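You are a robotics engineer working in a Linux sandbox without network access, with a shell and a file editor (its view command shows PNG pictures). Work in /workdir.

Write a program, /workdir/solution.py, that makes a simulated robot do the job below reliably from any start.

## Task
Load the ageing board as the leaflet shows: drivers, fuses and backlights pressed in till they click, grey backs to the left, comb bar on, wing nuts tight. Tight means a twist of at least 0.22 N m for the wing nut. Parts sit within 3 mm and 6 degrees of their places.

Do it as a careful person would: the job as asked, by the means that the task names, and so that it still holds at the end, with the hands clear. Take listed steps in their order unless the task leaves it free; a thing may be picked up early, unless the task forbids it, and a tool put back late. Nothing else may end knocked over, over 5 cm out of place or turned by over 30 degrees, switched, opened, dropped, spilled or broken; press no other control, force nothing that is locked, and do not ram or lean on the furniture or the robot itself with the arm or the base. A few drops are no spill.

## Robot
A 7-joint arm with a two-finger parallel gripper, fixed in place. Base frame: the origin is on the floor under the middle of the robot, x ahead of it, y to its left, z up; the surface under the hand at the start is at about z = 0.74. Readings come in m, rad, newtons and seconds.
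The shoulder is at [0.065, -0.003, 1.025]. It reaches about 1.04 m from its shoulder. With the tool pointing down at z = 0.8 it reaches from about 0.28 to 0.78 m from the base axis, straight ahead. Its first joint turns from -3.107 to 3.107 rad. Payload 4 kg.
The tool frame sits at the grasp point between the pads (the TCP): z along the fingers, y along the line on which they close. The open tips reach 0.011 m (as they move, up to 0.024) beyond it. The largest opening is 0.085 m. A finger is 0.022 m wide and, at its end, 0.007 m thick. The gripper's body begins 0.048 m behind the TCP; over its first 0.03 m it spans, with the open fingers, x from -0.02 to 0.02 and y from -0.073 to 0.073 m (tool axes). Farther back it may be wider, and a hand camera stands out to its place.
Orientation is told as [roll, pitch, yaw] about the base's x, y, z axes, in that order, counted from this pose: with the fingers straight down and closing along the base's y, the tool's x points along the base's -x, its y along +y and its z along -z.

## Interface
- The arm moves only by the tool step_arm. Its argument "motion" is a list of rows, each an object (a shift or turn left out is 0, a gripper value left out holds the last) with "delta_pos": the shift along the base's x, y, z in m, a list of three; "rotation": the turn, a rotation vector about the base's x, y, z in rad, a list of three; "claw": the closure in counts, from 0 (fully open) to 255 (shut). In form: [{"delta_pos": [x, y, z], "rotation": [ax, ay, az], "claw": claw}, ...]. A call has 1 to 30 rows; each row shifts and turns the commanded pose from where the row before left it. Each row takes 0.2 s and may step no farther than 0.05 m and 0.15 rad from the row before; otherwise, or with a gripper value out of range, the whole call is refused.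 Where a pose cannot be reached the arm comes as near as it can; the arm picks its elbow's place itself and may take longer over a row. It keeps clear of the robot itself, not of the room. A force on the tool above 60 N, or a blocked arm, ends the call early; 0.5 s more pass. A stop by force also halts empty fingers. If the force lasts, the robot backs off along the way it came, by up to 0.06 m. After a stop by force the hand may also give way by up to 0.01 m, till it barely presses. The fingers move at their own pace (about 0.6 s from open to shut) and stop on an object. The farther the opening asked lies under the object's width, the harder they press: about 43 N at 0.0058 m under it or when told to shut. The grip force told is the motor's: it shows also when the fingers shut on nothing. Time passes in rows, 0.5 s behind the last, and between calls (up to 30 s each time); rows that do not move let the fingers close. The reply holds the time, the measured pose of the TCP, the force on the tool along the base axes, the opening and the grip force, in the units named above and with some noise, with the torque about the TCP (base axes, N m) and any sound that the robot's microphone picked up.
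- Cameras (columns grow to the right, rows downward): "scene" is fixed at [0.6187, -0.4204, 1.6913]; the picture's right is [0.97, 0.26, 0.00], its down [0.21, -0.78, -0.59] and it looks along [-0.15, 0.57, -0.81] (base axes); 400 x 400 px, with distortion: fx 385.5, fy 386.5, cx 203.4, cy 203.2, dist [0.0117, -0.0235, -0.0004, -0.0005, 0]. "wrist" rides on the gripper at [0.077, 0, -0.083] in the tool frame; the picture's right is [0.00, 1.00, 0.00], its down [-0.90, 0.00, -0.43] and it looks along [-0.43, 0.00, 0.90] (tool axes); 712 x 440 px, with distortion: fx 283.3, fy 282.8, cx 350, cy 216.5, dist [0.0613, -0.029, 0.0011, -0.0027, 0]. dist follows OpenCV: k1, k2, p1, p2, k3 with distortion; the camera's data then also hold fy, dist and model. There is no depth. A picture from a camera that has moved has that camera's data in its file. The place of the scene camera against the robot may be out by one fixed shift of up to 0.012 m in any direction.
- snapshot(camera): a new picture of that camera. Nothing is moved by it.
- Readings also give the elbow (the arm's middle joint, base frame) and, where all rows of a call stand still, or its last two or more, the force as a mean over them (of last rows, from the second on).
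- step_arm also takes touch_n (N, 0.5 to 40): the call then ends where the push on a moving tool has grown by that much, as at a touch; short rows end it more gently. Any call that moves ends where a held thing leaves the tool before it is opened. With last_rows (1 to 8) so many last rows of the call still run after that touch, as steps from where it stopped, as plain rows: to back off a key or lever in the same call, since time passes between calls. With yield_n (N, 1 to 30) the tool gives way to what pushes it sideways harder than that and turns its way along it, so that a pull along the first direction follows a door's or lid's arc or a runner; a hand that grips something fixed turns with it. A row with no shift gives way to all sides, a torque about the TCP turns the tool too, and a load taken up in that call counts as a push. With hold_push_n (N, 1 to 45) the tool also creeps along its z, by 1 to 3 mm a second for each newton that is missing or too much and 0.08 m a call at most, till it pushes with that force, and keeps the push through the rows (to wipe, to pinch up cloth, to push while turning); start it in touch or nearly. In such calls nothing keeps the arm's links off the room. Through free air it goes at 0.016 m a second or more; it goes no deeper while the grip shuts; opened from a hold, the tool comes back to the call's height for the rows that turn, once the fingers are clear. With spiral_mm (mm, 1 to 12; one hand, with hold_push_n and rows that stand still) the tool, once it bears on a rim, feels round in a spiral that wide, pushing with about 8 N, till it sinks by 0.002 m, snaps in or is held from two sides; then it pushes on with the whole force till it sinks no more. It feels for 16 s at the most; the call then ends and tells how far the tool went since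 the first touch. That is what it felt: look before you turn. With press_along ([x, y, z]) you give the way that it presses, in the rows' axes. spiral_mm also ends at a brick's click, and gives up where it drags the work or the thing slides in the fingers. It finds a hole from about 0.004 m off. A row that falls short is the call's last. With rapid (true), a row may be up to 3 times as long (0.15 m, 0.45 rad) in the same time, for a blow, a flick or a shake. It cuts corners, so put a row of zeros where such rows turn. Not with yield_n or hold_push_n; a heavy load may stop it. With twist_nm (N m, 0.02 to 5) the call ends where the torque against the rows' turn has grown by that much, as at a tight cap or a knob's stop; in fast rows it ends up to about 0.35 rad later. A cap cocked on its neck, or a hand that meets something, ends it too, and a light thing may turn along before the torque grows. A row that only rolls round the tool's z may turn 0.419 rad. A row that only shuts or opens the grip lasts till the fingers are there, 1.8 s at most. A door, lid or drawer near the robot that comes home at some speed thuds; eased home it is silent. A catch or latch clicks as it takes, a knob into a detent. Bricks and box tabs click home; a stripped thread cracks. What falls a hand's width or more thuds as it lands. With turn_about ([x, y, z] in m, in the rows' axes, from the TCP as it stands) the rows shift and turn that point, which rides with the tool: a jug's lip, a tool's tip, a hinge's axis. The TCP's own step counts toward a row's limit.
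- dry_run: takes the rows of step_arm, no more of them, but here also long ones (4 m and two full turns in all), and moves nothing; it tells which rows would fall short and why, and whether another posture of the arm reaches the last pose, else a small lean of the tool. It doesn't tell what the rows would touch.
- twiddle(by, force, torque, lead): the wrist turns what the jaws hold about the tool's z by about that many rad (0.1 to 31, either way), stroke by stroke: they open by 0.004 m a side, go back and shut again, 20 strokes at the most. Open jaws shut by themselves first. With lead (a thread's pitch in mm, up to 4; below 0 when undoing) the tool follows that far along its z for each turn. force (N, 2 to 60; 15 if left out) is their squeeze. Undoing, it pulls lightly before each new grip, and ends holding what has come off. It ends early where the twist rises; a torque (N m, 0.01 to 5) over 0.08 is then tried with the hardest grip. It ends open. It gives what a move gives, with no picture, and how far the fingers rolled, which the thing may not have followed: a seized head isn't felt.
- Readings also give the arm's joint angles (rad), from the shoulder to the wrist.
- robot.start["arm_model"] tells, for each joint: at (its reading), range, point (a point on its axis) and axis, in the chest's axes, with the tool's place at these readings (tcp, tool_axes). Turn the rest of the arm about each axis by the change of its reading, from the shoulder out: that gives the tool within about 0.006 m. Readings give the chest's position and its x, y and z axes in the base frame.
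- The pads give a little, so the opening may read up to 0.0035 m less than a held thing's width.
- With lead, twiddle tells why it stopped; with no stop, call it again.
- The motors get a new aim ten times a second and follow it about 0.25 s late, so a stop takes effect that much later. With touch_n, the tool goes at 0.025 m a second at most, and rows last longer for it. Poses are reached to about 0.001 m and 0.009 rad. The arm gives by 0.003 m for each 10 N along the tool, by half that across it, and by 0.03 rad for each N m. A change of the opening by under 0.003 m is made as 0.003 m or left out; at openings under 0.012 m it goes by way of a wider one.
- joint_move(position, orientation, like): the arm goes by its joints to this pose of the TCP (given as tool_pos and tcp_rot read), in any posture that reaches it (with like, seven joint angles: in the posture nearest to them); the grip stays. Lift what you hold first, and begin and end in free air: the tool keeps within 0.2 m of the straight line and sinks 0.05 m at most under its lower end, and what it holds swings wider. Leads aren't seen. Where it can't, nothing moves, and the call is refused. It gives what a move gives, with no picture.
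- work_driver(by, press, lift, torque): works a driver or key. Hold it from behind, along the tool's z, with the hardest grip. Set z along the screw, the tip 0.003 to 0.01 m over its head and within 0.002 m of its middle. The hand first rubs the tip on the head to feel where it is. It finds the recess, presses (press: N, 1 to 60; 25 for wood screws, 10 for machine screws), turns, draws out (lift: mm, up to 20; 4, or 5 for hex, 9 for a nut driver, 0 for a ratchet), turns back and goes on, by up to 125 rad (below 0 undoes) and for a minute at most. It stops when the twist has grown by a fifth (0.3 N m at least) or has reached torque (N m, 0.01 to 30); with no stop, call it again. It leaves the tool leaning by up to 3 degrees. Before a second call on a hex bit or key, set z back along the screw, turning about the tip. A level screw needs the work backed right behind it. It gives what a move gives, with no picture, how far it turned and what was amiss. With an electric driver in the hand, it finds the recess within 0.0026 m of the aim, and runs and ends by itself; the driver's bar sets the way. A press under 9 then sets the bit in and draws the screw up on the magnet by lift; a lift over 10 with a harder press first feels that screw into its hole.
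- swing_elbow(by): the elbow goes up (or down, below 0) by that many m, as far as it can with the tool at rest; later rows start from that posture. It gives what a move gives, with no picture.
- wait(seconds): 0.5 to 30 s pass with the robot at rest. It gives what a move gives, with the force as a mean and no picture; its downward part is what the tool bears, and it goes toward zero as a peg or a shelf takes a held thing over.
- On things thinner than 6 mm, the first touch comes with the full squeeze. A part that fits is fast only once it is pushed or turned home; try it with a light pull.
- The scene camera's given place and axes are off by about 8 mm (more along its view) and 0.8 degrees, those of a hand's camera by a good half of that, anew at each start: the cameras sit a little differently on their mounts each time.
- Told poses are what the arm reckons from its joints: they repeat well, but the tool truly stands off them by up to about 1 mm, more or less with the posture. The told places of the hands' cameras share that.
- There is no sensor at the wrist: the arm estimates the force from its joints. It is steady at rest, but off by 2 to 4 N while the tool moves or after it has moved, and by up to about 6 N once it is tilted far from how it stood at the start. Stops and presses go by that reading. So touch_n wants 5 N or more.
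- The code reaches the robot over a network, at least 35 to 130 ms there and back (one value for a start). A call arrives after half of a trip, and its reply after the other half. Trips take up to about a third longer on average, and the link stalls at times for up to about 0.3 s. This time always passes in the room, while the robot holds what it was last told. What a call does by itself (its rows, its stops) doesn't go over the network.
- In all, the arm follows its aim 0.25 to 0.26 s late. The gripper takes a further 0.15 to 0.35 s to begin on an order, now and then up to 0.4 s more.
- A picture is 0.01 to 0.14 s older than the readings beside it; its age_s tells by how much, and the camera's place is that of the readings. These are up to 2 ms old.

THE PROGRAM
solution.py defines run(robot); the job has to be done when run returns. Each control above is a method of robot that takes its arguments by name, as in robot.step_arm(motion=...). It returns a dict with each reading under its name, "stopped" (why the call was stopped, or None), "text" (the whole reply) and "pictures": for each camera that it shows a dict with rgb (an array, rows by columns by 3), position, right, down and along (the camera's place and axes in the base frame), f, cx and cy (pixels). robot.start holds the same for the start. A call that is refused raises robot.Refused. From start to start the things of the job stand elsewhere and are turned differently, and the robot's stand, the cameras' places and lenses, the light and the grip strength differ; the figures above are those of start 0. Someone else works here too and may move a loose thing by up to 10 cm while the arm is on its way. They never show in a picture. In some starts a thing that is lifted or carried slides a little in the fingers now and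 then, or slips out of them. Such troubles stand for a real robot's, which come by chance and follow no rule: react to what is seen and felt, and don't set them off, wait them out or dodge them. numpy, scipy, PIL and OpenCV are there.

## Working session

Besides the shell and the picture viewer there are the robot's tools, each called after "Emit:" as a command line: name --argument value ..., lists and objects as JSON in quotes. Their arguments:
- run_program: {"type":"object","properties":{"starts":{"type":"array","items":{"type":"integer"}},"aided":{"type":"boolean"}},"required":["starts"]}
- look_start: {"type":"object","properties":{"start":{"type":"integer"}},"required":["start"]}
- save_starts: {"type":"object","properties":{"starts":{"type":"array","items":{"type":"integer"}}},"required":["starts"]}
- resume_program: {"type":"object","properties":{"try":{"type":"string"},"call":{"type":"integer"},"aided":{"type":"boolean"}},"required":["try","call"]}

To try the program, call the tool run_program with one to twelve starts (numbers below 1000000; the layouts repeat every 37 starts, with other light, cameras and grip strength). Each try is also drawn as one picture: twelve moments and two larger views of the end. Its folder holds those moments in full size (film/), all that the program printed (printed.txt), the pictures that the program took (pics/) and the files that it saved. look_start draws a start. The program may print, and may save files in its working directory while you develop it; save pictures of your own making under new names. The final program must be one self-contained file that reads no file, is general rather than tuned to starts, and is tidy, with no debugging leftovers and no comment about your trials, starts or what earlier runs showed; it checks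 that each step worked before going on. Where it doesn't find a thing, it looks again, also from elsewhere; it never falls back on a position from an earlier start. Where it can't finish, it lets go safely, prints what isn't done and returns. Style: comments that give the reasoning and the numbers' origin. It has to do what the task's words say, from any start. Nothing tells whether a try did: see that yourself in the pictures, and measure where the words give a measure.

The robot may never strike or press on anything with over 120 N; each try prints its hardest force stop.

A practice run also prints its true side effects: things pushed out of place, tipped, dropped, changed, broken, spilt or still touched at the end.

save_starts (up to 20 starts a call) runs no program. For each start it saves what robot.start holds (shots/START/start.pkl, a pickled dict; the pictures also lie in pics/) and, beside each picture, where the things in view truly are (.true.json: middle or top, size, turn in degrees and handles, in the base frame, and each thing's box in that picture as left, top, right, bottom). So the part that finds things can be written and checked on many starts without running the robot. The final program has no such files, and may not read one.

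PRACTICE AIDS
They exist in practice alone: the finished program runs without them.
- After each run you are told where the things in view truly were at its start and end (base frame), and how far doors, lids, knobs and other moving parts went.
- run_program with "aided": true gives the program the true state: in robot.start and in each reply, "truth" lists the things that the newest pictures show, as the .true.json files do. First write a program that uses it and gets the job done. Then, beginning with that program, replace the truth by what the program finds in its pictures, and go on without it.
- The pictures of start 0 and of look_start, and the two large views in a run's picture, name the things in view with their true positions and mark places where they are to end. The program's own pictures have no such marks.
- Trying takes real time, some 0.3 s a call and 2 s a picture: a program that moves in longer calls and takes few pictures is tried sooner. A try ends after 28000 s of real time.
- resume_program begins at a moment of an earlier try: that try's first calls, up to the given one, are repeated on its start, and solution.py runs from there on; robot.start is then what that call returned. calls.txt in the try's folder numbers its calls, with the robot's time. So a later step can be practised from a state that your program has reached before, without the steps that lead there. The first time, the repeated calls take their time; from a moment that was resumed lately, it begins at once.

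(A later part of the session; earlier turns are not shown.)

View /workdir/v/a.png

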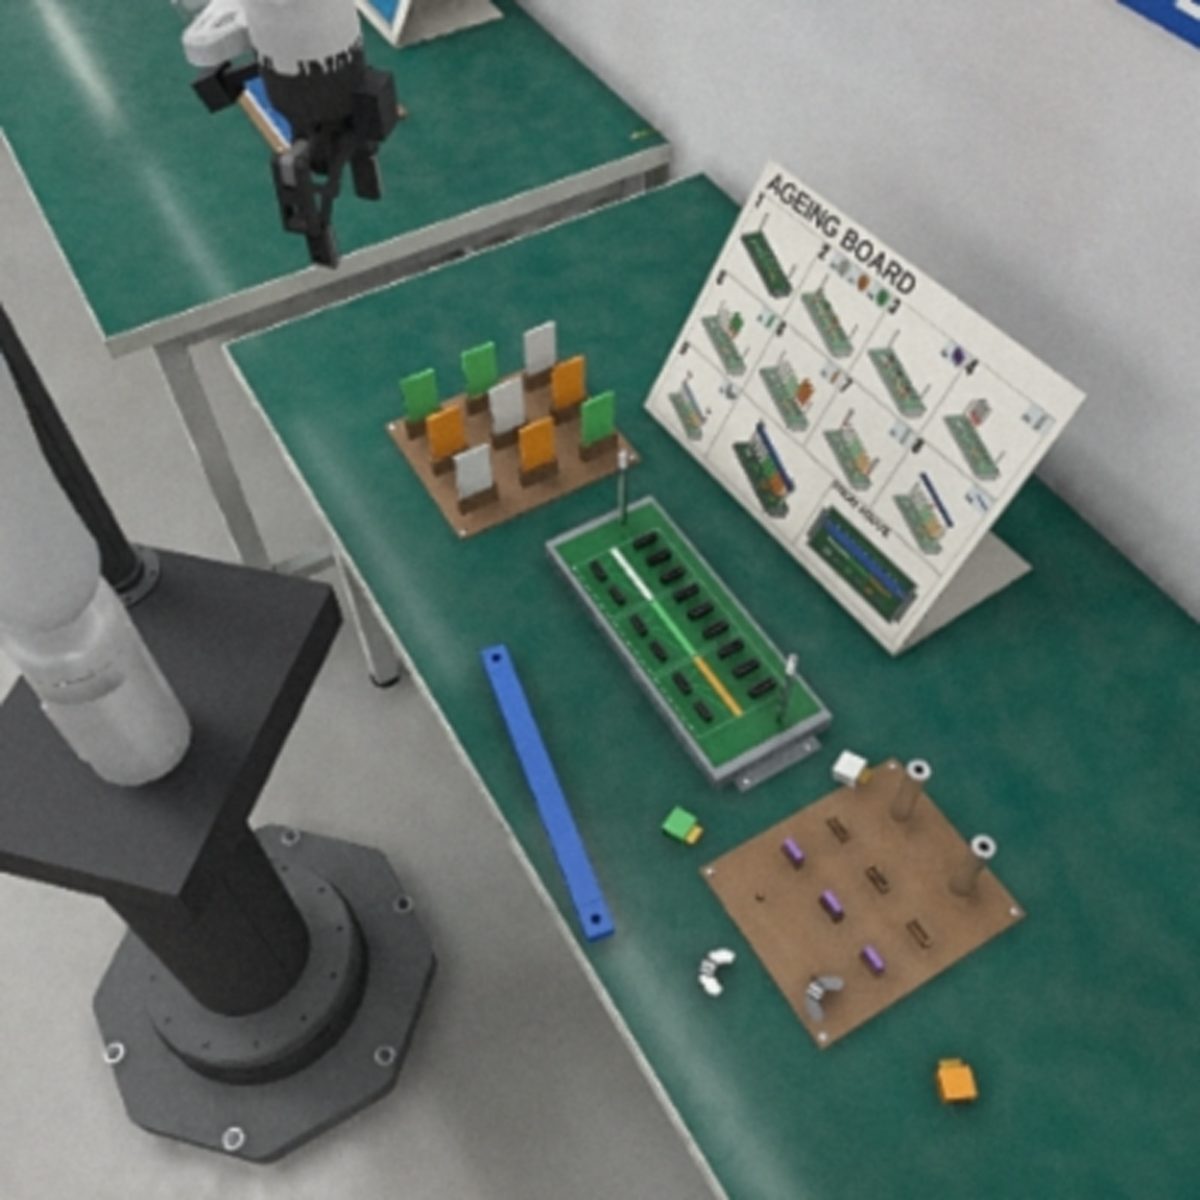

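View /workdir/v/c.png

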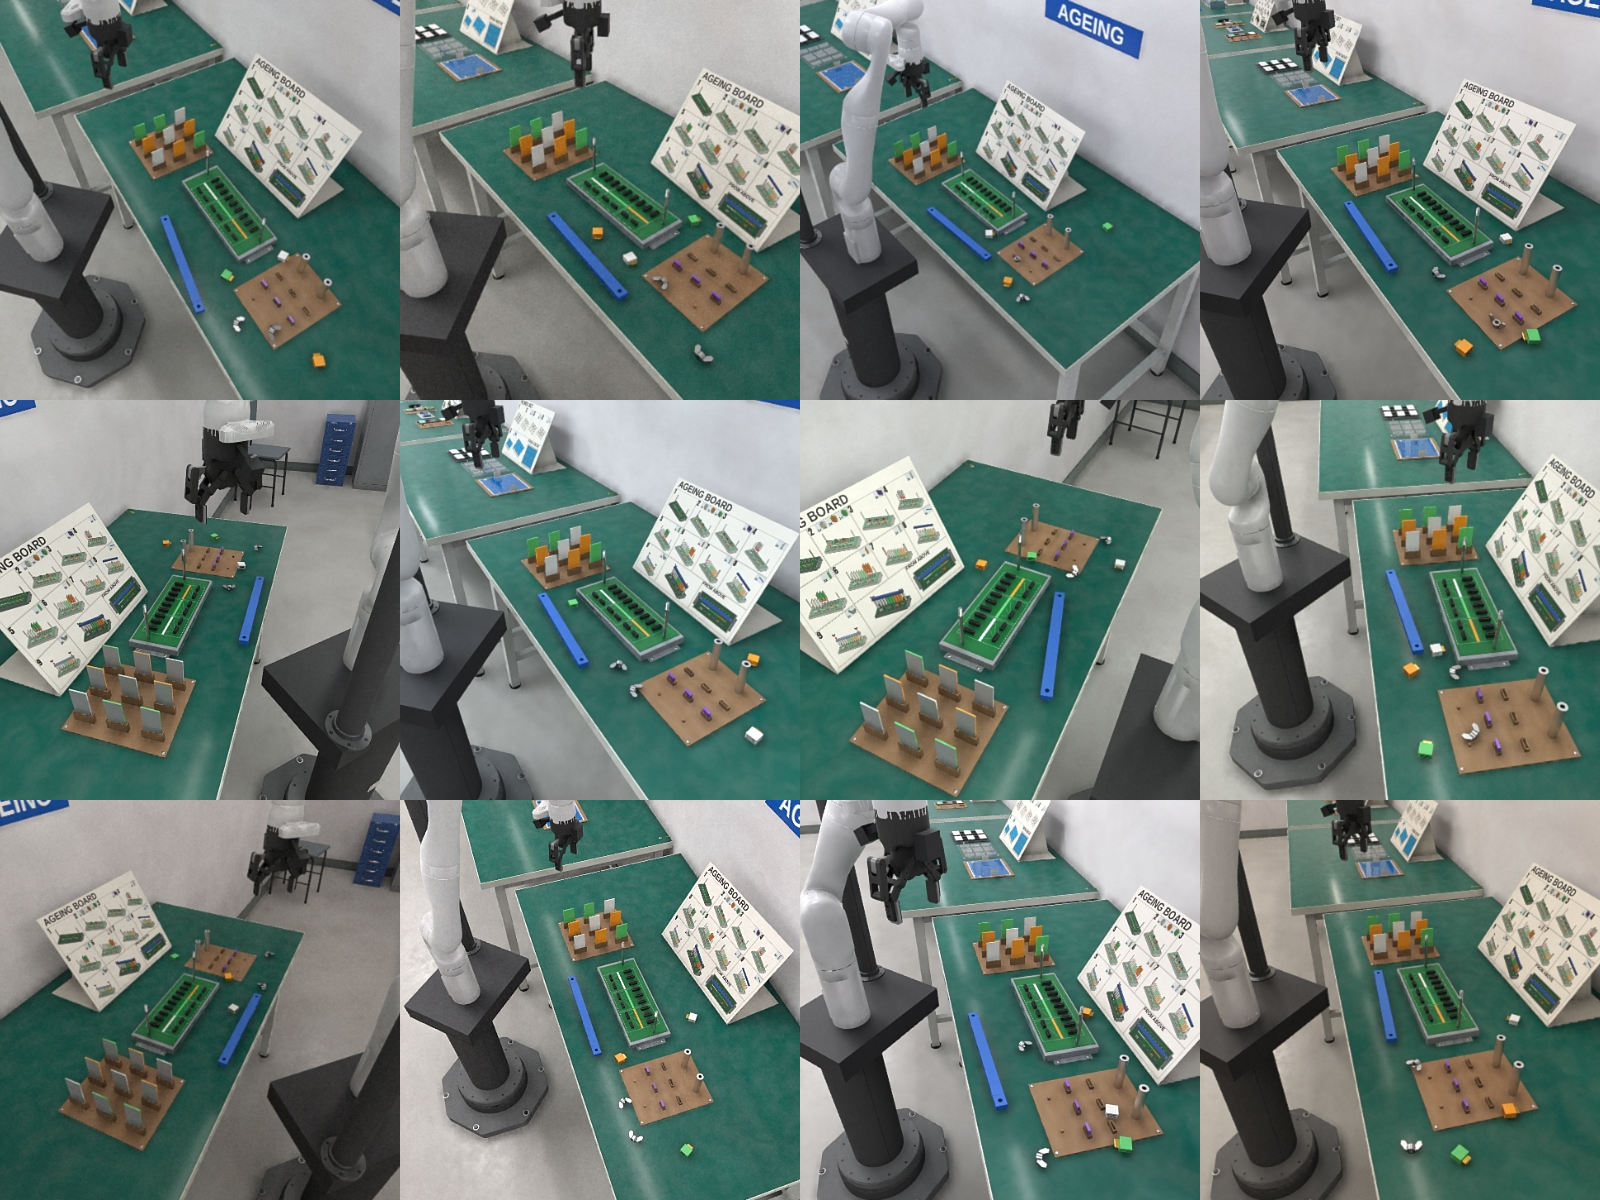

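View /workdir/v/d.png

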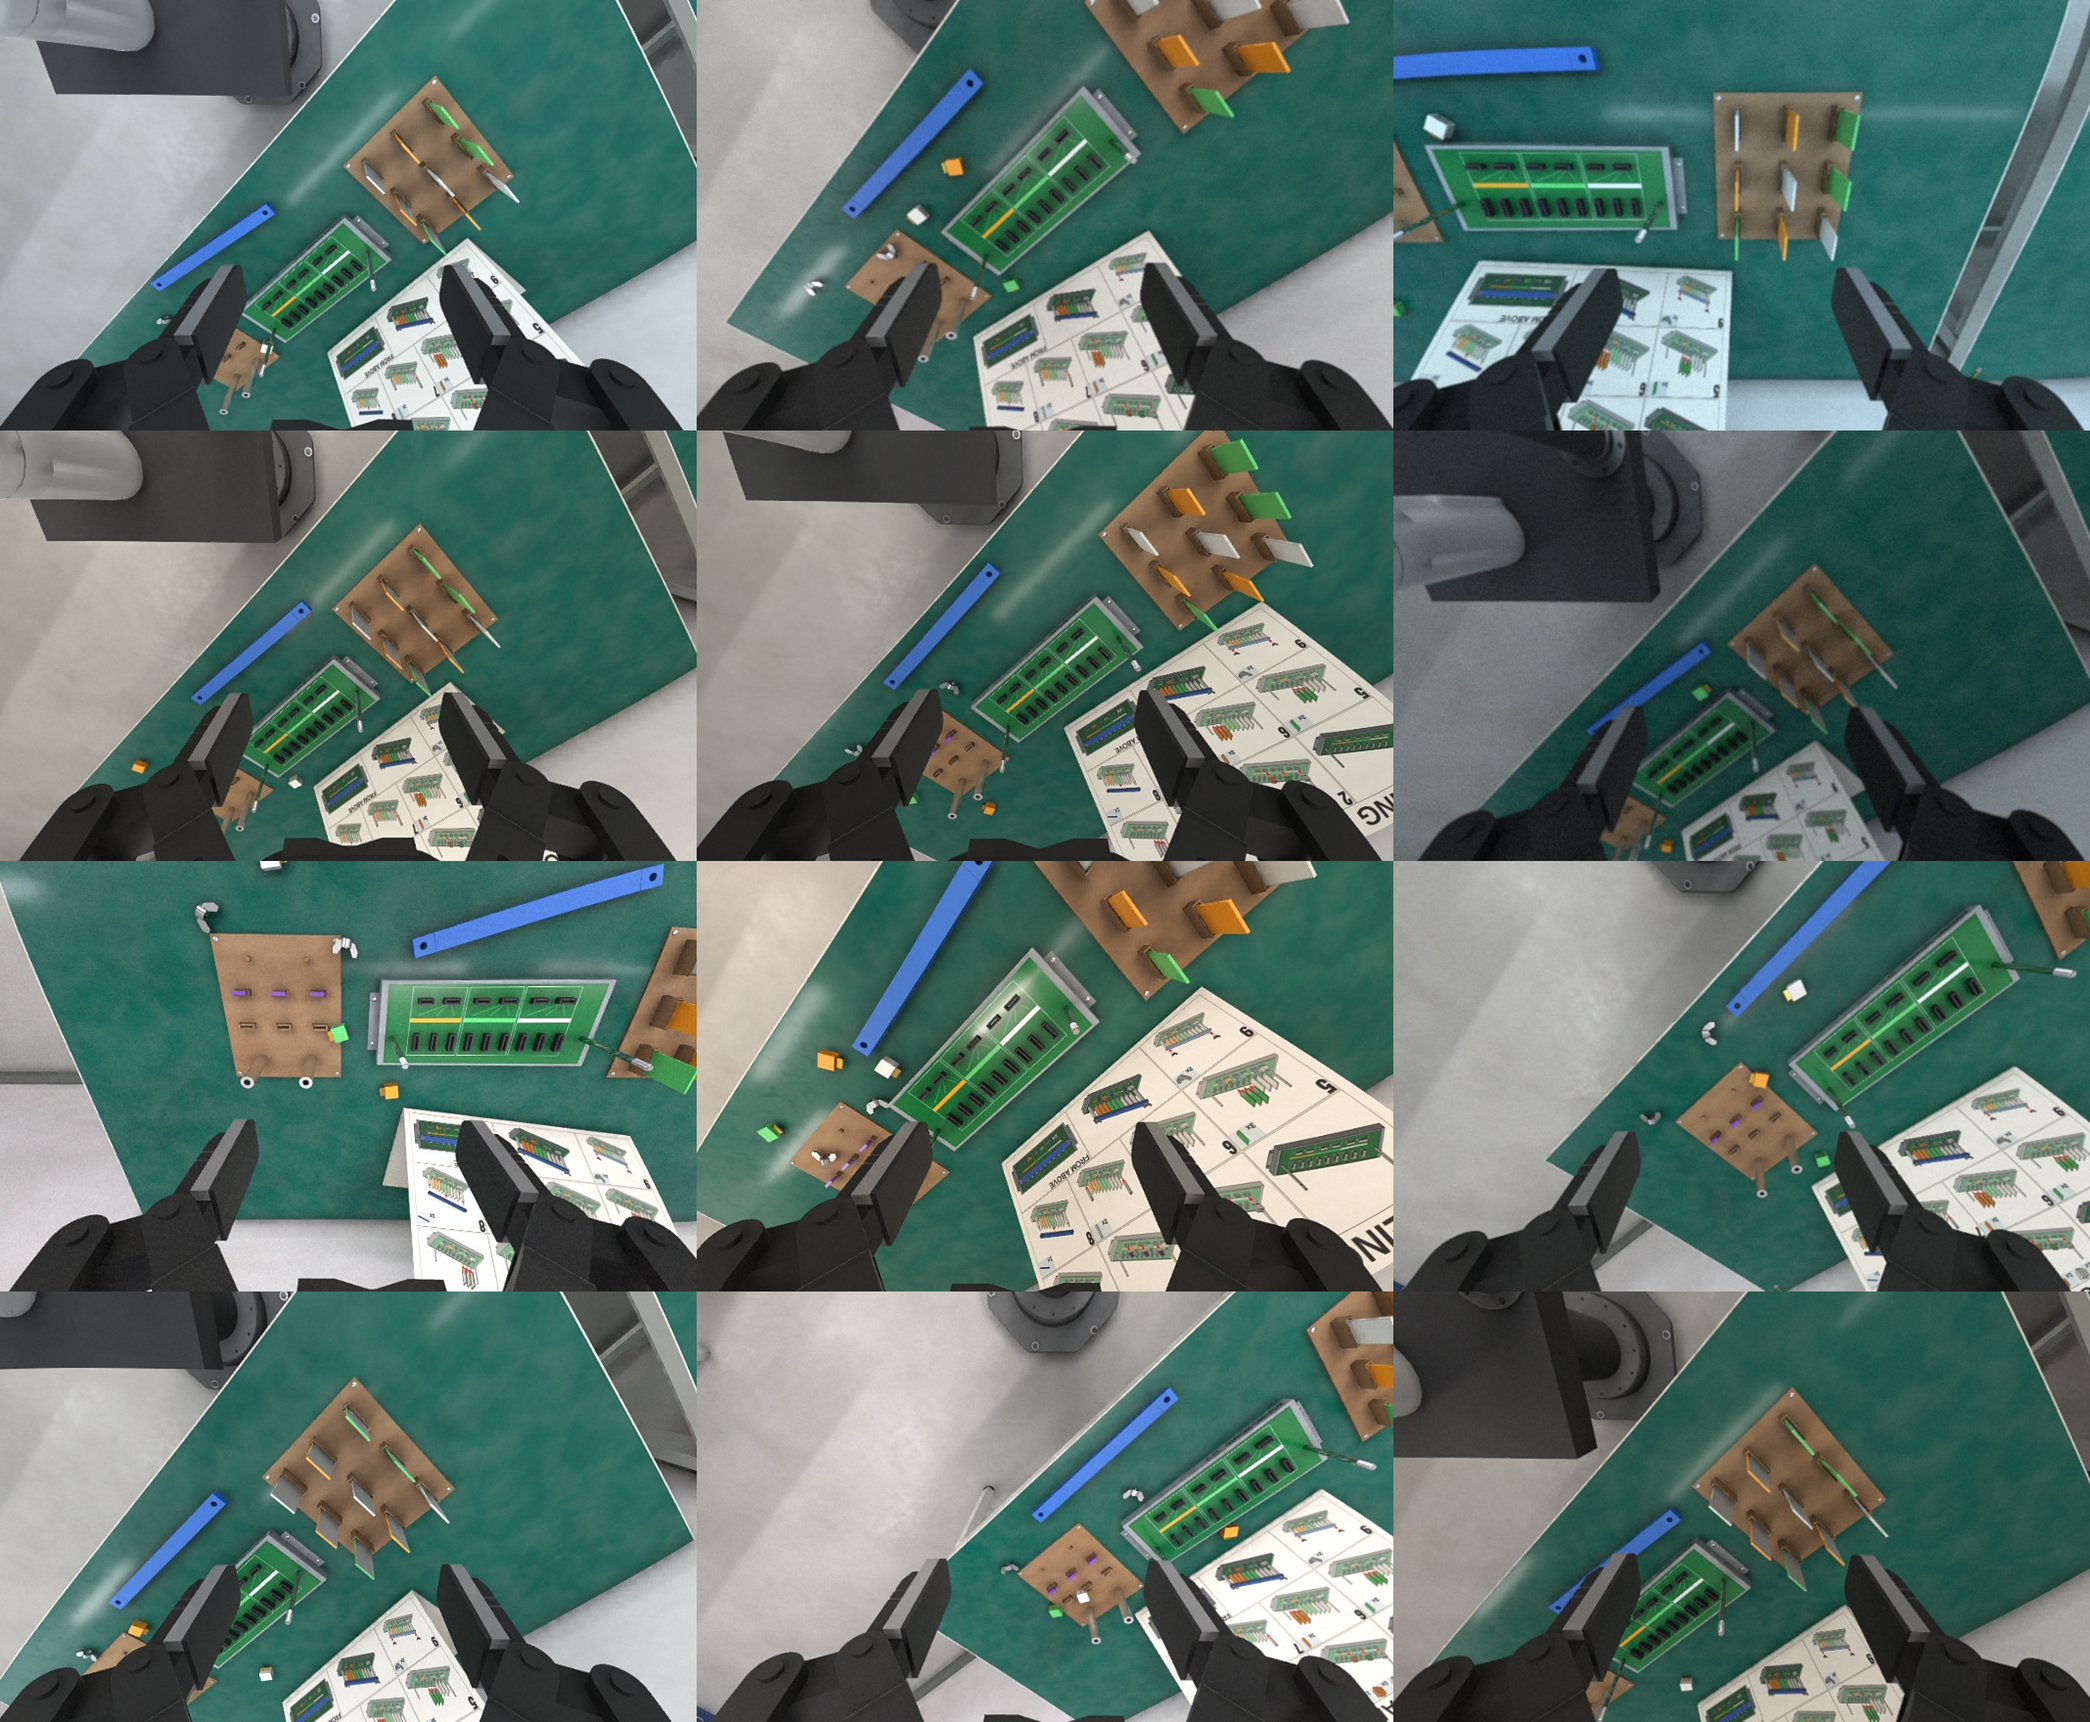

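```bash
cd /workdir && python3 -c "
import json,pickle
for s in range(12):
    d=pickle.load(open(f'shots/{s}/start.pkl','rb'))
    print('---',s,d['tool_pos'],d['tcp_rot'],d['joint angles'],d['chest position'],d['arm_model']['point'][1])
    seen=set()
    for c in ['scene','wrist']:
        t=json.load(open(f'shots/{s}/pics/000_{c}.true.json'))
        for x in t['things']:
            k=(x['name'],tuple(x.get('centre',x.get('top',[]))))
            if k in seen: continue
            seen.add(k)
            if 'backlight' in x['name'] and s>0 and 'white' not in x['name']: continue
            print('  ',{a:b for a,b in x.items() if a!='box'})
" | cut -c1-220 | head -150
```

```text
--- 0 [0.2199, 0.3052, 1.1254] [0.0, 0.0, 0.002] [1.07, 0.072, -0.014, 1.529, 0.0, 1.539, 2.058] [-0.0001, -0.0001, 1.0249] [0.0647, -0.0026, 0.0]
   {'name': 'blue comb bar', 'centre': [0.437, 0.048, 0.747], 'size': [0.306, 0.024, 0.014], 'yaw': -55.0, 'tilt': 0, 'foot_top_z': [0.74, 0.754]}
   {'name': 'silver spacer tube', 'centre': [0.754, 0.097, 0.785], 'size': [0.018, 0.018, 0.082], 'yaw': -45.0, 'tilt': 0, 'foot_top_z': [0.744, 0.826]}
   {'name': 'silver spacer tube', 'centre': [0.811, 0.04, 0.785], 'size': [0.018, 0.018, 0.082], 'yaw': -45.0, 'tilt': 0, 'foot_top_z': [0.744, 0.826]}
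   {'name': 'white plug-in backlight', 'centre': [0.282, 0.453, 0.786], 'size': [0.003, 0.038, 0.085], 'yaw': -45.0, 'tilt': 2, 'foot_top_z': [0.744, 0.829]}
   {'name': 'white plug-in backlight', 'centre': [0.291, 0.551, 0.786], 'size': [0.003, 0.038, 0.085], 'yaw': -45.0, 'tilt': 2, 'foot_top_z': [0.744, 0.829]}
   {'name': 'white plug-in backlight', 'centre': [0.277, 0.353, 0.786], 'size': [0.003, 0.038, 0.085], 'yaw': -45.0, 'tilt': 2, 'foot_top_z': [0.744, 0.829]}
   {'name': 'green plug-in backlight', 'centre': [0.185, 0.445, 0.786], 'size': [0.003, 0.038, 0.085], 'yaw': -45.0, 'tilt': 2, 'foot_top_z': [0.744, 0.829]}
   {'name': 'green plug-in backlight', 'centre': [0.383, 0.459, 0.786], 'size': [0.003, 0.038, 0.085], 'yaw': -45.0, 'tilt': 2, 'foot_top_z': [0.744, 0.829]}
   {'name': 'green plug-in backlight', 'centre': [0.236, 0.499, 0.786], 'size': [0.003, 0.038, 0.085], 'yaw': -45.0, 'tilt': 2, 'foot_top_z': [0.744, 0.829]}
   {'name': 'orange plug-in backlight', 'centre': [0.337, 0.505, 0.786], 'size': [0.003, 0.038, 0.085], 'yaw': -45.0, 'tilt': 2, 'foot_top_z': [0.744, 0.829]}
   {'name': 'orange plug-in backlight', 'centre': [0.33, 0.406, 0.786], 'size': [0.003, 0.038, 0.085], 'yaw': -45.0, 'tilt': 2, 'foot_top_z': [0.744, 0.829]}
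   {'name': 'orange plug-in backlight', 'centre': [0.231, 0.399, 0.786], 'size': [0.003, 0.038, 0.085], 'yaw': -45.0, 'tilt': 2, 'foot_top_z': [0.744, 0.829]}
   {'name': 'green driver block', 'centre': [0.571, 0.034, 0.747], 'size': [0.024, 0.014, 0.03], 'yaw': -110.0, 'tilt': 90, 'foot_top_z': [0.74, 0.754]}
   {'name': 'orange driver block', 'centre': [0.818, -0.12, 0.747], 'size': [0.024, 0.014, 0.03], 'yaw': 20.0, 'tilt': 90, 'foot_top_z': [0.74, 0.754]}
   {'name': 'white driver block', 'centre': [0.709, 0.126, 0.75], 'size': [0.024, 0.014, 0.03], 'yaw': -110.0, 'tilt': 99, 'foot_top_z': [0.74, 0.76]}
   {'name': 'purple fuse', 'centre': [0.668, 0.032, 0.757], 'size': [0.019, 0.005, 0.02], 'yaw': -45.0, 'tilt': 8, 'foot_top_z': [0.747, 0.767]}
--- 1 [0.3604, 0.3193, 1.087] [0.0, 0.0, 0.0] [0.822, 0.302, 0.014, 1.363, -0.003, 1.475, 2.334] [-0.0, -0.0, 1.0248] [0.0639, -0.0037, 0.0]
   {'name': 'blue comb bar', 'centre': [0.385, 0.121, 0.747], 'size': [0.306, 0.024, 0.014], 'yaw': -48.0, 'tilt': 0, 'foot_top_z': [0.74, 0.754]}
   {'name': 'silver spacer tube', 'centre': [0.684, 0.168, 0.785], 'size': [0.018, 0.018, 0.082], 'yaw': -45.0, 'tilt': 0, 'foot_top_z': [0.744, 0.826]}
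   {'name': 'silver spacer tube', 'centre': [0.74, 0.111, 0.785], 'size': [0.018, 0.018, 0.082], 'yaw': -45.0, 'tilt': 0, 'foot_top_z': [0.744, 0.826]}
   {'name': 'white plug-in backlight', 'centre': [0.211, 0.524, 0.786], 'size': [0.003, 0.038, 0.085], 'yaw': -45.0, 'tilt': 2, 'foot_top_z': [0.744, 0.829]}
   {'name': 'white plug-in backlight', 'centre': [0.22, 0.621, 0.786], 'size': [0.003, 0.038, 0.085], 'yaw': -45.0, 'tilt': 2, 'foot_top_z': [0.744, 0.829]}
   {'name': 'white plug-in backlight', 'centre': [0.206, 0.423, 0.786], 'size': [0.003, 0.038, 0.085], 'yaw': -45.0, 'tilt': 2, 'foot_top_z': [0.744, 0.829]}
   {'name': 'green driver block', 'centre': [0.644, 0.266, 0.747], 'size': [0.024, 0.014, 0.03], 'yaw': -66.0, 'tilt': 90, 'foot_top_z': [0.74, 0.754]}
   {'name': 'orange driver block', 'centre': [0.409, 0.184, 0.747], 'size': [0.024, 0.014, 0.03], 'yaw': -173.0, 'tilt': 90, 'foot_top_z': [0.74, 0.754]}
   {'name': 'white driver block', 'centre': [0.494, 0.113, 0.747], 'size': [0.024, 0.014, 0.03], 'yaw': -144.0, 'tilt': 90, 'foot_top_z': [0.74, 0.754]}
   {'name': 'purple fuse', 'centre': [0.597, 0.102, 0.757], 'size': [0.019, 0.005, 0.02], 'yaw': -45.0, 'tilt': 8, 'foot_top_z': [0.747, 0.767]}
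--- 2 [0.4161, 0.1979, 1.0643] [0.005, 0.0, -0.007] [-0.035, 0.316, -0.737, 1.51, 0.209, 1.396, 2.423] [0.0002, -0.0002, 1.0249] [0.0598, -0.0054, 0.0]
   {'name': 'blue comb bar', 'centre': [0.328, -0.122, 0.747], 'size': [0.306, 0.024, 0.014], 'yaw': 92.0, 'tilt': 0, 'foot_top_z': [0.74, 0.754]}
   {'name': 'silver spacer tube', 'centre': [0.552, -0.315, 0.785], 'size': [0.018, 0.018, 0.082], 'yaw': -90.0, 'tilt': 0, 'foot_top_z': [0.744, 0.826]}
   {'name': 'silver spacer tube', 'centre': [0.552, -0.395, 0.785], 'size': [0.018, 0.018, 0.082], 'yaw': -90.0, 'tilt': 0, 'foot_top_z': [0.744, 0.826]}
   {'name': 'white plug-in backlight', 'centre': [0.47, 0.271, 0.786], 'size': [0.003, 0.038, 0.085], 'yaw': -90.0, 'tilt': 2, 'foot_top_z': [0.744, 0.829]}
   {'name': 'white plug-in backlight', 'centre': [0.545, 0.334, 0.786], 'size': [0.003, 0.038, 0.085], 'yaw': -90.0, 'tilt': 2, 'foot_top_z': [0.744, 0.829]}
   {'name': 'white plug-in backlight', 'centre': [0.395, 0.204, 0.786], 'size': [0.003, 0.038, 0.085], 'yaw': -90.0, 'tilt': 2, 'foot_top_z': [0.744, 0.829]}
   {'name': 'green driver block', 'centre': [0.726, -0.416, 0.747], 'size': [0.024, 0.014, 0.03], 'yaw': -96.0, 'tilt': 90, 'foot_top_z': [0.74, 0.754]}
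   {'name': 'orange driver block', 'centre': [0.317, -0.383, 0.747], 'size': [0.024, 0.014, 0.03], 'yaw': 127.0, 'tilt': 90, 'foot_top_z': [0.74, 0.754]}
   {'name': 'white driver block', 'centre': [0.406, -0.193, 0.747], 'size': [0.024, 0.014, 0.03], 'yaw': -127.0, 'tilt': 90, 'foot_top_z': [0.74, 0.754]}
   {'name': 'purple fuse', 'centre': [0.445, -0.3, 0.757], 'size': [0.019, 0.005, 0.02], 'yaw': -90.0, 'tilt': 8, 'foot_top_z': [0.747, 0.767]}
--- 3 [0.1909, 0.324, 1.1201] [0.0, 0.0, 0.0] [1.178, 0.086, -0.005, 1.532, 0.0, 1.525, 1.958] [-0.0, 0.0, 1.0247] [0.065, -0.0021, 0.0]
   {'name': 'blue comb bar', 'centre': [0.364, 0.146, 0.747], 'size': [0.306, 0.024, 0.014], 'yaw': -49.0, 'tilt': 0, 'foot_top_z': [0.74, 0.754]}
   {'name': 'silver spacer tube', 'centre': [0.754, 0.097, 0.785], 'size': [0.018, 0.018, 0.082], 'yaw': -45.0, 'tilt': 0, 'foot_top_z': [0.744, 0.826]}
   {'name': 'silver spacer tube', 'centre': [0.811, 0.04, 0.785], 'size': [0.018, 0.018, 0.082], 'yaw': -45.0, 'tilt': 0, 'foot_top_z': [0.744, 0.826]}
   {'name': 'white plug-in backlight', 'centre': [0.282, 0.453, 0.786], 'size': [0.003, 0.038, 0.085], 'yaw': -45.0, 'tilt': 2, 'foot_top_z': [0.744, 0.829]}
   {'name': 'white plug-in backlight', 'centre': [0.291, 0.551, 0.786], 'size': [0.003, 0.038, 0.085], 'yaw': -45.0, 'tilt': 2, 'foot_top_z': [0.744, 0.829]}
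   {'name': 'white plug-in backlight', 'centre': [0.277, 0.353, 0.786], 'size': [0.003, 0.038, 0.085], 'yaw': -45.0, 'tilt': 2, 'foot_top_z': [0.744, 0.829]}
   {'name': 'green driver block', 'centre': [0.77, -0.082, 0.75], 'size': [0.024, 0.014, 0.03], 'yaw': 106.0, 'tilt': 94, 'foot_top_z': [0.74, 0.759]}
   {'name': 'orange driver block', 'centre': [0.646, -0.135, 0.747], 'size': [0.024, 0.014, 0.03], 'yaw': 59.0, 'tilt': 90, 'foot_top_z': [0.74, 0.754]}
   {'name': 'white driver block', 'centre': [0.713, 0.206, 0.747], 'size': [0.024, 0.014, 0.03], 'yaw': -147.0, 'tilt': 90, 'foot_top_z': [0.74, 0.754]}
   {'name': 'purple fuse', 'centre': [0.668, 0.032, 0.757], 'size': [0.019, 0.005, 0.02], 'yaw': -45.0, 'tilt': 8, 'foot_top_z': [0.747, 0.767]}
--- 4 [0.2451, 0.2851, 1.1105] [0.0, 0.0, 0.0] [0.99, 0.063, -0.002, 1.587, 0.0, 1.492, 2.15] [0.0, -0.0001, 1.0247] [0.0645, -0.003, 0.0]
   {'name': 'blue comb bar', 'centre': [0.362, 0.11, 0.747], 'size': [0.306, 0.024, 0.014], 'yaw': 136.0, 'tilt': 0, 'foot_top_z': [0.74, 0.754]}
   {'name': 'silver spacer tube', 'centre': [0.684, 0.168, 0.785], 'size': [0.018, 0.018, 0.082], 'yaw': -45.0, 'tilt': 0, 'foot_top_z': [0.744, 0.826]}
   {'name': 'silver spacer tube', 'centre': [0.74, 0.111, 0.785], 'size': [0.018, 0.018, 0.082], 'yaw': -45.0, 'tilt': 0, 'foot_top_z': [0.744, 0.826]}
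   {'name': 'white plug-in backlight', 'centre': [0.211, 0.524, 0.786], 'size': [0.003, 0.038, 0.085], 'yaw': -45.0, 'tilt': 2, 'foot_top_z': [0.744, 0.829]}
   {'name': 'white plug-in backlight', 'centre': [0.22, 0.621, 0.786], 'size': [0.003, 0.038, 0.085], 'yaw': -45.0, 'tilt': 2, 'foot_top_z': [0.744, 0.829]}
   {'name': 'white plug-in backlight', 'centre': [0.206, 0.423, 0.786], 'size': [0.003, 0.038, 0.085], 'yaw': -45.0, 'tilt': 2, 'foot_top_z': [0.744, 0.829]}
   {'name': 'green driver block', 'centre': [0.79, -0.014, 0.747], 'size': [0.024, 0.014, 0.03], 'yaw': 101.0, 'tilt': 90, 'foot_top_z': [0.74, 0.754]}
   {'name': 'orange driver block', 'centre': [0.833, 0.164, 0.747], 'size': [0.024, 0.014, 0.03], 'yaw': 159.0, 'tilt': 90, 'foot_top_z': [0.74, 0.754]}
   {'name': 'white driver block', 'centre': [0.569, 0.015, 0.75], 'size': [0.024, 0.014, 0.03], 'yaw': -106.0, 'tilt': 95, 'foot_top_z': [0.74, 0.76]}
   {'name': 'purple fuse', 'centre': [0.597, 0.102, 0.757], 'size': [0.019, 0.005, 0.02], 'yaw': -45.0, 'tilt': 8, 'foot_top_z': [0.747, 0.767]}
--- 5 [0.1081, 0.3606, 1.1035] [0.0, 0.0, 0.0] [1.41, 0.122, -0.028, 1.543, 0.003, 1.477, 1.703] [-0.0, -0.0, 1.025] [0.0653, -0.0009, 0.0]
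   {'name': 'blue comb bar', 'centre': [0.336, 0.186, 0.747], 'size': [0.306, 0.024, 0.014], 'yaw': -51.0, 'tilt': 0, 'foot_top_z': [0.74, 0.754]}
   {'name': 'silver spacer tube', 'centre': [0.719, 0.132, 0.785], 'size': [0.018, 0.018, 0.082], 'yaw': -45.0, 'tilt': 0, 'foot_top_z': [0.744, 0.826]}
   {'name': 'silver spacer tube', 'centre': [0.776, 0.076, 0.785], 'size': [0.018, 0.018, 0.082], 'yaw': -45.0, 'tilt': 0, 'foot_top_z': [0.744, 0.826]}
   {'name': 'white plug-in backlight', 'centre': [0.247, 0.489, 0.786], 'size': [0.003, 0.038, 0.085], 'yaw': -45.0, 'tilt': 2, 'foot_top_z': [0.744, 0.829]}
   {'name': 'white plug-in backlight', 'centre': [0.255, 0.586, 0.786], 'size': [0.003, 0.038, 0.085], 'yaw': -45.0, 'tilt': 2, 'foot_top_z': [0.744, 0.829]}
   {'name': 'white plug-in backlight', 'centre': [0.241, 0.388, 0.786], 'size': [0.003, 0.038, 0.085], 'yaw': -45.0, 'tilt': 2, 'foot_top_z': [0.744, 0.829]}
   {'name': 'green driver block', 'centre': [0.335, 0.291, 0.747], 'size': [0.024, 0.014, 0.03], 'yaw': 34.0, 'tilt': 90, 'foot_top_z': [0.74, 0.754]}
   {'name': 'orange driver block', 'centre': [0.809, 0.176, 0.747], 'size': [0.024, 0.014, 0.03], 'yaw': 167.0, 'tilt': 90, 'foot_top_z': [0.74, 0.754]}
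   {'name': 'white driver block', 'centre': [0.804, -0.032, 0.747], 'size': [0.024, 0.014, 0.03], 'yaw': -36.0, 'tilt': 90, 'foot_top_z': [0.74, 0.754]}
   {'name': 'purple fuse', 'centre': [0.633, 0.067, 0.757], 'size': [0.019, 0.005, 0.02], 'yaw': -45.0, 'tilt': 8, 'foot_top_z': [0.747, 0.767]}
--- 6 [0.4483, -0.3068, 1.0816] [0.0, 0.0, 0.002] [-0.45, 0.452, 0.382, 1.18, -0.164, 1.538, -2.34] [0.0002, -0.0, 1.0246] [0.0577, -0.0048, 0.0]
   {'name': 'blue comb bar', 'centre': [0.344, -0.072, 0.747], 'size': [0.306, 0.024, 0.014], 'yaw': -74.0, 'tilt': 0, 'foot_top_z': [0.74, 0.754]}
   {'name': 'silver spacer tube', 'centre': [0.552, -0.365, 0.785], 'size': [0.018, 0.018, 0.082], 'yaw': -90.0, 'tilt': 0, 'foot_top_z': [0.744, 0.826]}
   {'name': 'silver spacer tube', 'centre': [0.552, -0.445, 0.785], 'size': [0.018, 0.018, 0.082], 'yaw': -90.0, 'tilt': 0, 'foot_top_z': [0.744, 0.826]}
   {'name': 'white plug-in backlight', 'centre': [0.47, 0.221, 0.786], 'size': [0.003, 0.038, 0.085], 'yaw': -90.0, 'tilt': 2, 'foot_top_z': [0.744, 0.829]}
   {'name': 'white plug-in backlight', 'centre': [0.545, 0.284, 0.786], 'size': [0.003, 0.038, 0.085], 'yaw': -90.0, 'tilt': 2, 'foot_top_z': [0.744, 0.829]}
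   {'name': 'white plug-in backlight', 'centre': [0.395, 0.154, 0.786], 'size': [0.003, 0.038, 0.085], 'yaw': -90.0, 'tilt': 2, 'foot_top_z': [0.744, 0.829]}
   {'name': 'green driver block', 'centre': [0.506, -0.323, 0.751], 'size': [0.024, 0.014, 0.03], 'yaw': -161.0, 'tilt': 90, 'foot_top_z': [0.744, 0.758]}
   {'name': 'orange driver block', 'centre': [0.609, -0.234, 0.747], 'size': [0.024, 0.014, 0.03], 'yaw': -172.0, 'tilt': 90, 'foot_top_z': [0.74, 0.754]}
   {'name': 'white driver block', 'centre': [0.287, -0.398, 0.747], 'size': [0.024, 0.014, 0.03], 'yaw': 8.0, 'tilt': 90, 'foot_top_z': [0.74, 0.754]}
   {'name': 'purple fuse', 'centre': [0.445, -0.35, 0.757], 'size': [0.019, 0.005, 0.02], 'yaw': -90.0, 'tilt': 8, 'foot_top_z': [0.747, 0.767]}
--- 7 [0.4677, 0.277, 1.0492] [0.0, 0.0, 0.0] [0.414, 0.468, -0.302, 1.262, 0.136, 1.433, 2.438] [-0.0001, 0.0002, 1.0248] [0.0622, -0.0049, 0.0]
   {'name': 'blue comb bar', 'centre': [0.422, 0.124, 0.747], 'size': [0.306, 0.024, 0.014], 'yaw': 140.0, 'tilt': 0, 'foot_top_z': [0.74, 0.754]}
   {'name': 'silver spacer tube', 'centre': [0.79, 0.062, 0.785], 'size': [0.018, 0.018, 0.082], 'yaw': -45.0, 'tilt': 0, 'foot_top_z': [0.744, 0.826]}
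   {'name': 'silver spacer tube', 'centre': [0.846, 0.005, 0.785], 'size': [0.018, 0.018, 0.082], 'yaw': -45.0, 'tilt': 0, 'foot_top_z': [0.744, 0.826]}
   {'name': 'white plug-in backlight', 'centre': [0.317, 0.418, 0.786], 'size': [0.003, 0.038, 0.085], 'yaw': -45.0, 'tilt': 2, 'foot_top_z': [0.744, 0.829]}
   {'name': 'white plug-in backlight', 'centre': [0.326, 0.515, 0.786], 'size': [0.003, 0.038, 0.085], 'yaw': -45.0, 'tilt': 2, 'foot_top_z': [0.744, 0.829]}
   {'name': 'white plug-in backlight', 'centre': [0.312, 0.317, 0.786], 'size': [0.003, 0.038, 0.085], 'yaw': -45.0, 'tilt': 2, 'foot_top_z': [0.744, 0.829]}
   {'name': 'green driver block', 'centre': [0.682, -0.154, 0.747], 'size': [0.024, 0.014, 0.03], 'yaw': 26.0, 'tilt': 90, 'foot_top_z': [0.74, 0.754]}
   {'name': 'orange driver block', 'centre': [0.556, -0.022, 0.747], 'size': [0.024, 0.014, 0.03], 'yaw': -18.0, 'tilt': 90, 'foot_top_z': [0.74, 0.754]}
   {'name': 'white driver block', 'centre': [0.568, 0.057, 0.747], 'size': [0.024, 0.014, 0.03], 'yaw': -40.0, 'tilt': 90, 'foot_top_z': [0.74, 0.754]}
   {'name': 'purple fuse', 'centre': [0.703, -0.004, 0.757], 'size': [0.019, 0.005, 0.02], 'yaw': -45.0, 'tilt': 8, 'foot_top_z': [0.747, 0.767]}
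--- 8 [0.4482, 0.0994, 1.0979] [-0.002, 0.0, 0.0] [-0.555, 0.457, -1.272, 1.426, 0.438, 1.571, 2.456] [0.0001, 0.0001, 1.0249] [0.0572, -0.0046, 0.0]
   {'name': 'blue comb bar', 'centre': [0.359, 0.2, 0.747], 'size': [0.306, 0.024, 0.014], 'yaw': -45.0, 'tilt': 0, 'foot_top_z': [0.74, 0.754]}
   {'name': 'silver spacer tube', 'centre': [0.719, 0.203, 0.785], 'size': [0.018, 0.018, 0.082], 'yaw': -45.0, 'tilt': 0, 'foot_top_z': [0.744, 0.826]}
   {'name': 'silver spacer tube', 'centre': [0.776, 0.146, 0.785], 'size': [0.018, 0.018, 0.082], 'yaw': -45.0, 'tilt': 0, 'foot_top_z': [0.744, 0.826]}
   {'name': 'white plug-in backlight', 'centre': [0.247, 0.559, 0.786], 'size': [0.003, 0.038, 0.085], 'yaw': -45.0, 'tilt': 2, 'foot_top_z': [0.744, 0.829]}
   {'name': 'white plug-in backlight', 'centre': [0.255, 0.657, 0.786], 'size': [0.003, 0.038, 0.085], 'yaw': -45.0, 'tilt': 2, 'foot_top_z': [0.744, 0.829]}
   {'name': 'white plug-in backlight', 'centre': [0.241, 0.459, 0.786], 'size': [0.003, 0.038, 0.085], 'yaw': -45.0, 'tilt': 2, 'foot_top_z': [0.744, 0.829]}
   {'name': 'green driver block', 'centre': [0.773, 0.276, 0.747], 'size': [0.024, 0.014, 0.03], 'yaw': -67.0, 'tilt': 90, 'foot_top_z': [0.74, 0.754]}
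   {'name': 'orange driver block', 'centre': [0.586, 0.138, 0.751], 'size': [0.024, 0.014, 0.03], 'yaw': 166.0, 'tilt': 97, 'foot_top_z': [0.74, 0.762]}
   {'name': 'white driver block', 'centre': [0.438, 0.187, 0.747], 'size': [0.024, 0.014, 0.03], 'yaw': -149.0, 'tilt': 90, 'foot_top_z': [0.74, 0.754]}
   {'name': 'purple fuse', 'centre': [0.633, 0.138, 0.757], 'size': [0.019, 0.005, 0.02], 'yaw': -45.0, 'tilt': 8, 'foot_top_z': [0.747, 0.767]}
--- 9 [0.2455, 0.3892, 1.0601] [0.0, 0.0, 0.0] [1.124, 0.293, 0.002, 1.463, 0.0, 1.384, 2.019] [0.0001, 0.0001, 1.0247] [0.0648, -0.0023, 0.0]
   {'name': 'blue comb bar', 'centre': [0.445, 0.093, 0.747], 'size': [0.306, 0.024, 0.014], 'yaw': 134.0, 'tilt': 0, 'foot_top_z': [0.74, 0.754]}
   {'name': 'silver spacer tube', 'centre': [0.79, 0.062, 0.785], 'size': [0.018, 0.018, 0.082], 'yaw': -45.0, 'tilt': 0, 'foot_top_z': [0.744, 0.826]}
   {'name': 'silver spacer tube', 'centre': [0.846, 0.005, 0.785], 'size': [0.018, 0.018, 0.082], 'yaw': -45.0, 'tilt': 0, 'foot_top_z': [0.744, 0.826]}
   {'name': 'white plug-in backlight', 'centre': [0.317, 0.418, 0.786], 'size': [0.003, 0.038, 0.085], 'yaw': -45.0, 'tilt': 2, 'foot_top_z': [0.744, 0.829]}
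   {'name': 'white plug-in backlight', 'centre': [0.326, 0.515, 0.786], 'size': [0.003, 0.038, 0.085], 'yaw': -45.0, 'tilt': 2, 'foot_top_z': [0.744, 0.829]}
   {'name': 'white plug-in backlight', 'centre': [0.312, 0.317, 0.786], 'size': [0.003, 0.038, 0.085], 'yaw': -45.0, 'tilt': 2, 'foot_top_z': [0.744, 0.829]}
   {'name': 'green driver block', 'centre': [0.884, -0.164, 0.747], 'size': [0.024, 0.014, 0.03], 'yaw': -17.0, 'tilt': 90, 'foot_top_z': [0.74, 0.754]}
   {'name': 'orange driver block', 'centre': [0.616, 0.004, 0.747], 'size': [0.024, 0.014, 0.03], 'yaw': -34.0, 'tilt': 90, 'foot_top_z': [0.74, 0.754]}
   {'name': 'white driver block', 'centre': [0.75, 0.228, 0.747], 'size': [0.024, 0.014, 0.03], 'yaw': 96.0, 'tilt': 90, 'foot_top_z': [0.74, 0.754]}
   {'name': 'wing nut', 'centre': [0.684, -0.118, 0.748], 'size': [0.038, 0.016, 0.02], 'yaw': 60.0, 'tilt': 90, 'foot_top_z': [0.74, 0.756]}
--- 10 [0.3749, -0.0355, 1.1311] [-0.002, -0.001, 0.002] [-2.098, -0.51, -1.236, 1.557, -0.487, 1.744, -2.323] [-0.0, -0.0002, 1.0248] [0.0554, 0.0027, 0.0]
   {'name': 'blue comb bar', 'centre': [0.432, 0.06, 0.747], 'size': [0.306, 0.024, 0.014], 'yaw': -44.0, 'tilt': 0, 'foot_top_z': [0.74, 0.754]}
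   {'name': 'silver spacer tube', 'centre': [0.719, 0.132, 0.785], 'size': [0.018, 0.018, 0.082], 'yaw': -45.0, 'tilt': 0, 'foot_top_z': [0.744, 0.826]}
   {'name': 'silver spacer tube', 'centre': [0.776, 0.076, 0.785], 'size': [0.018, 0.018, 0.082], 'yaw': -45.0, 'tilt': 0, 'foot_top_z': [0.744, 0.826]}
   {'name': 'white plug-in backlight', 'centre': [0.247, 0.489, 0.786], 'size': [0.003, 0.038, 0.085], 'yaw': -45.0, 'tilt': 2, 'foot_top_z': [0.744, 0.829]}
   {'name': 'white plug-in backlight', 'centre': [0.255, 0.586, 0.786], 'size': [0.003, 0.038, 0.085], 'yaw': -45.0, 'tilt': 2, 'foot_top_z': [0.744, 0.829]}
   {'name': 'white plug-in backlight', 'centre': [0.241, 0.388, 0.786], 'size': [0.003, 0.038, 0.085], 'yaw': -45.0, 'tilt': 2, 'foot_top_z': [0.744, 0.829]}
   {'name': 'green driver block', 'centre': [0.775, -0.002, 0.75], 'size': [0.024, 0.014, 0.03], 'yaw': 115.0, 'tilt': 94, 'foot_top_z': [0.74, 0.76]}
   {'name': 'orange driver block', 'centre': [0.57, 0.324, 0.747], 'size': [0.024, 0.014, 0.03], 'yaw': -82.0, 'tilt': 90, 'foot_top_z': [0.74, 0.754]}
   {'name': 'white driver block', 'centre': [0.731, 0.061, 0.751], 'size': [0.024, 0.014, 0.03], 'yaw': 21.0, 'tilt': 90, 'foot_top_z': [0.744, 0.758]}
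   {'name': 'purple fuse', 'centre': [0.633, 0.067, 0.757], 'size': [0.019, 0.005, 0.02], 'yaw': -45.0, 'tilt': 8, 'foot_top_z': [0.747, 0.767]}
--- 11 [0.1175, 0.4445, 1.0511] [0.0, 0.0, 0.0] [1.391, 0.342, -0.07, 1.426, 0.023, 1.375, 1.681] [-0.0001, 0.0001, 1.0251] [0.0653, -0.001, 0.0]
   {'name': 'blue comb bar', 'centre': [0.345, 0.233, 0.747], 'size': [0.306, 0.024, 0.014], 'yaw': -50.0, 'tilt': 0, 'foot_top_z': [0.74, 0.754]}
   {'name': 'silver spacer tube', 'centre': [0.684, 0.168, 0.785], 'size': [0.018, 0.018, 0.082], 'yaw': -45.0, 'tilt': 0, 'foot_top_z': [0.744, 0.826]}
   {'name': 'silver spacer tube', 'centre': [0.74, 0.111, 0.785], 'size': [0.018, 0.018, 0.082], 'yaw': -45.0, 'tilt': 0, 'foot_top_z': [0.744, 0.826]}
   {'name': 'white plug-in backlight', 'centre': [0.211, 0.524, 0.786], 'size': [0.003, 0.038, 0.085], 'yaw': -45.0, 'tilt': 2, 'foot_top_z': [0.744, 0.829]}
   {'name': 'white plug-in backlight', 'centre': [0.22, 0.621, 0.786], 'size': [0.003, 0.038, 0.085], 'yaw': -45.0, 'tilt': 2, 'foot_top_z': [0.744, 0.829]}
   {'name': 'white plug-in backlight', 'centre': [0.206, 0.423, 0.786], 'size': [0.003, 0.038, 0.085], 'yaw': -45.0, 'tilt': 2, 'foot_top_z': [0.744, 0.829]}
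   {'name': 'green driver block', 'centre': [0.712, -0.074, 0.747], 'size': [0.024, 0.014, 0.03], 'yaw': -103.0, 'tilt': 90, 'foot_top_z': [0.74, 0.754]}
   {'name': 'orange driver block', 'centre': [0.754, 0.061, 0.751], 'size': [0.024, 0.014, 0.03], 'yaw': -54.0, 'tilt': 90, 'foot_top_z': [0.744, 0.758]}
   {'name': 'white driver block', 'centre': [0.663, 0.338, 0.747], 'size': [0.024, 0.014, 0.03], 'yaw': 96.0, 'tilt': 90, 'foot_top_z': [0.74, 0.754]}
   {'name': 'purple fuse', 'centre': [0.597, 0.102, 0.757], 'size': [0.019, 0.005, 0.02], 'yaw': -45.0, 'tilt': 8, 'foot_top_z': [0.747, 0.767]}
```

Emit:
look_start --start 6

```text
time_s: 0.0
tool_pos: [0.4483, -0.3068, 1.0816]
tcp_rot: [0.0, 0.0, 0.002]
contact_force: [0.0, 0.0, 0.0]
wrist_torque: [0.0, 0.0, 0.0]
width: 0.0853
grasp_force: 0.0
joint angles: [-0.45, 0.452, 0.382, 1.18, -0.164, 1.538, -2.34]
elbow: [0.2251, -0.086, 1.402]
chest position: [0.0002, -0.0, 1.0246]
chest axes: [[1.0, 0.0004, 0.0], [-0.0004, 1.0, 0.0], [0.0, 0.0, 1.0]]
pictures: runs/002_start6/pics/000_scene.png, runs/002_start6/pics/000_wrist.png
```

Emit:
save_starts --starts '[12,13,14,15,16,17,18,19,20,21,22,23]'

```text
shots/12: start.pkl, pics/000_scene.true.json, pics/000_wrist.true.json
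shots/13: start.pkl, pics/000_scene.true.json, pics/000_wrist.true.json
shots/14: start.pkl, pics/000_scene.true.json, pics/000_wrist.true.json
shots/15: start.pkl, pics/000_scene.true.json, pics/000_wrist.true.json
shots/16: start.pkl, pics/000_scene.true.json, pics/000_wrist.true.json
shots/17: start.pkl, pics/000_scene.true.json, pics/000_wrist.true.json
shots/18: start.pkl, pics/000_scene.true.json, pics/000_wrist.true.json
shots/19: start.pkl, pics/000_scene.true.json, pics/000_wrist.true.json
shots/20: start.pkl, pics/000_scene.true.json, pics/000_wrist.true.json
shots/21: start.pkl, pics/000_scene.true.json, pics/000_wrist.true.json
shots/22: start.pkl, pics/000_scene.true.json, pics/000_wrist.true.json
shots/23: start.pkl, pics/000_scene.true.json, pics/000_wrist.true.json
```

```bash
cd /workdir && cat > solution.py <<'EOF'
import numpy as np, json
from scipy.spatial.transform import Rotation as Rot
R0=np.diag([-1.,1,-1])
def pose(r):
    return np.array(r['tool_pos']), Rot.from_euler('xyz',r['tcp_rot']).as_matrix()@R0
def run(robot):
    st={'r':robot.start}
    def go(p,R,claw=None):
        p0,Ra=pose(st['r'])
        d=np.array(p)-p0; w=Rot.from_matrix(R@Ra.T).as_rotvec()
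        n=int(max(1,np.ceil(np.linalg.norm(d)/0.045),np.ceil(np.linalg.norm(w)/0.14)))
        row={'delta_pos':list(d/n),'rotation':list(w/n)}
        if claw is not None: row['claw']=claw
        r=robot.step_arm(motion=[row]*n)
        st['r']=r
        print(r['text']); print(list(r.keys()), list(r.get('pictures',{}).keys()))
        for t in r.get('truth',[]): print('   ',t)
        return r
    def tilt(deg,yaw=0):
        return Rot.from_euler('z',yaw,degrees=True).as_matrix()@Rot.from_euler('y',-deg,degrees=True).as_matrix()@R0
    def snap():
        r=robot.snapshot(camera='wrist'); print(r['text'])
        for t in r.get('truth',[]): print('   ',t)
    def camto(c,R):
        return np.array(c)-R@np.array([0.077,0,-0.083])
    go([0.42,-0.1,1.05],tilt(0)); snap()
    for c in [(0.50,-0.10,1.08),(0.56,-0.02,1.09),(0.56,-0.18,1.09),(0.53,0.0,1.03),(0.53,-0.1,1.03),(0.53,-0.2,1.03)]:
        R=tilt(10)
        go(camto(c,R),R); snap()
    go([0.44,-0.1,0.95],tilt(0));snap()
    go([0.44,-0.1,0.88],tilt(0));snap()
    go([0.44,-0.4,0.90],tilt(0));snap()
    go([0.40,-0.4,0.83],tilt(0));snap()
    go([0.44,-0.2,0.95],tilt(0))
    go([0.47,0.22,0.92],tilt(0));snap()
EOF
```

```text
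(no output)
```

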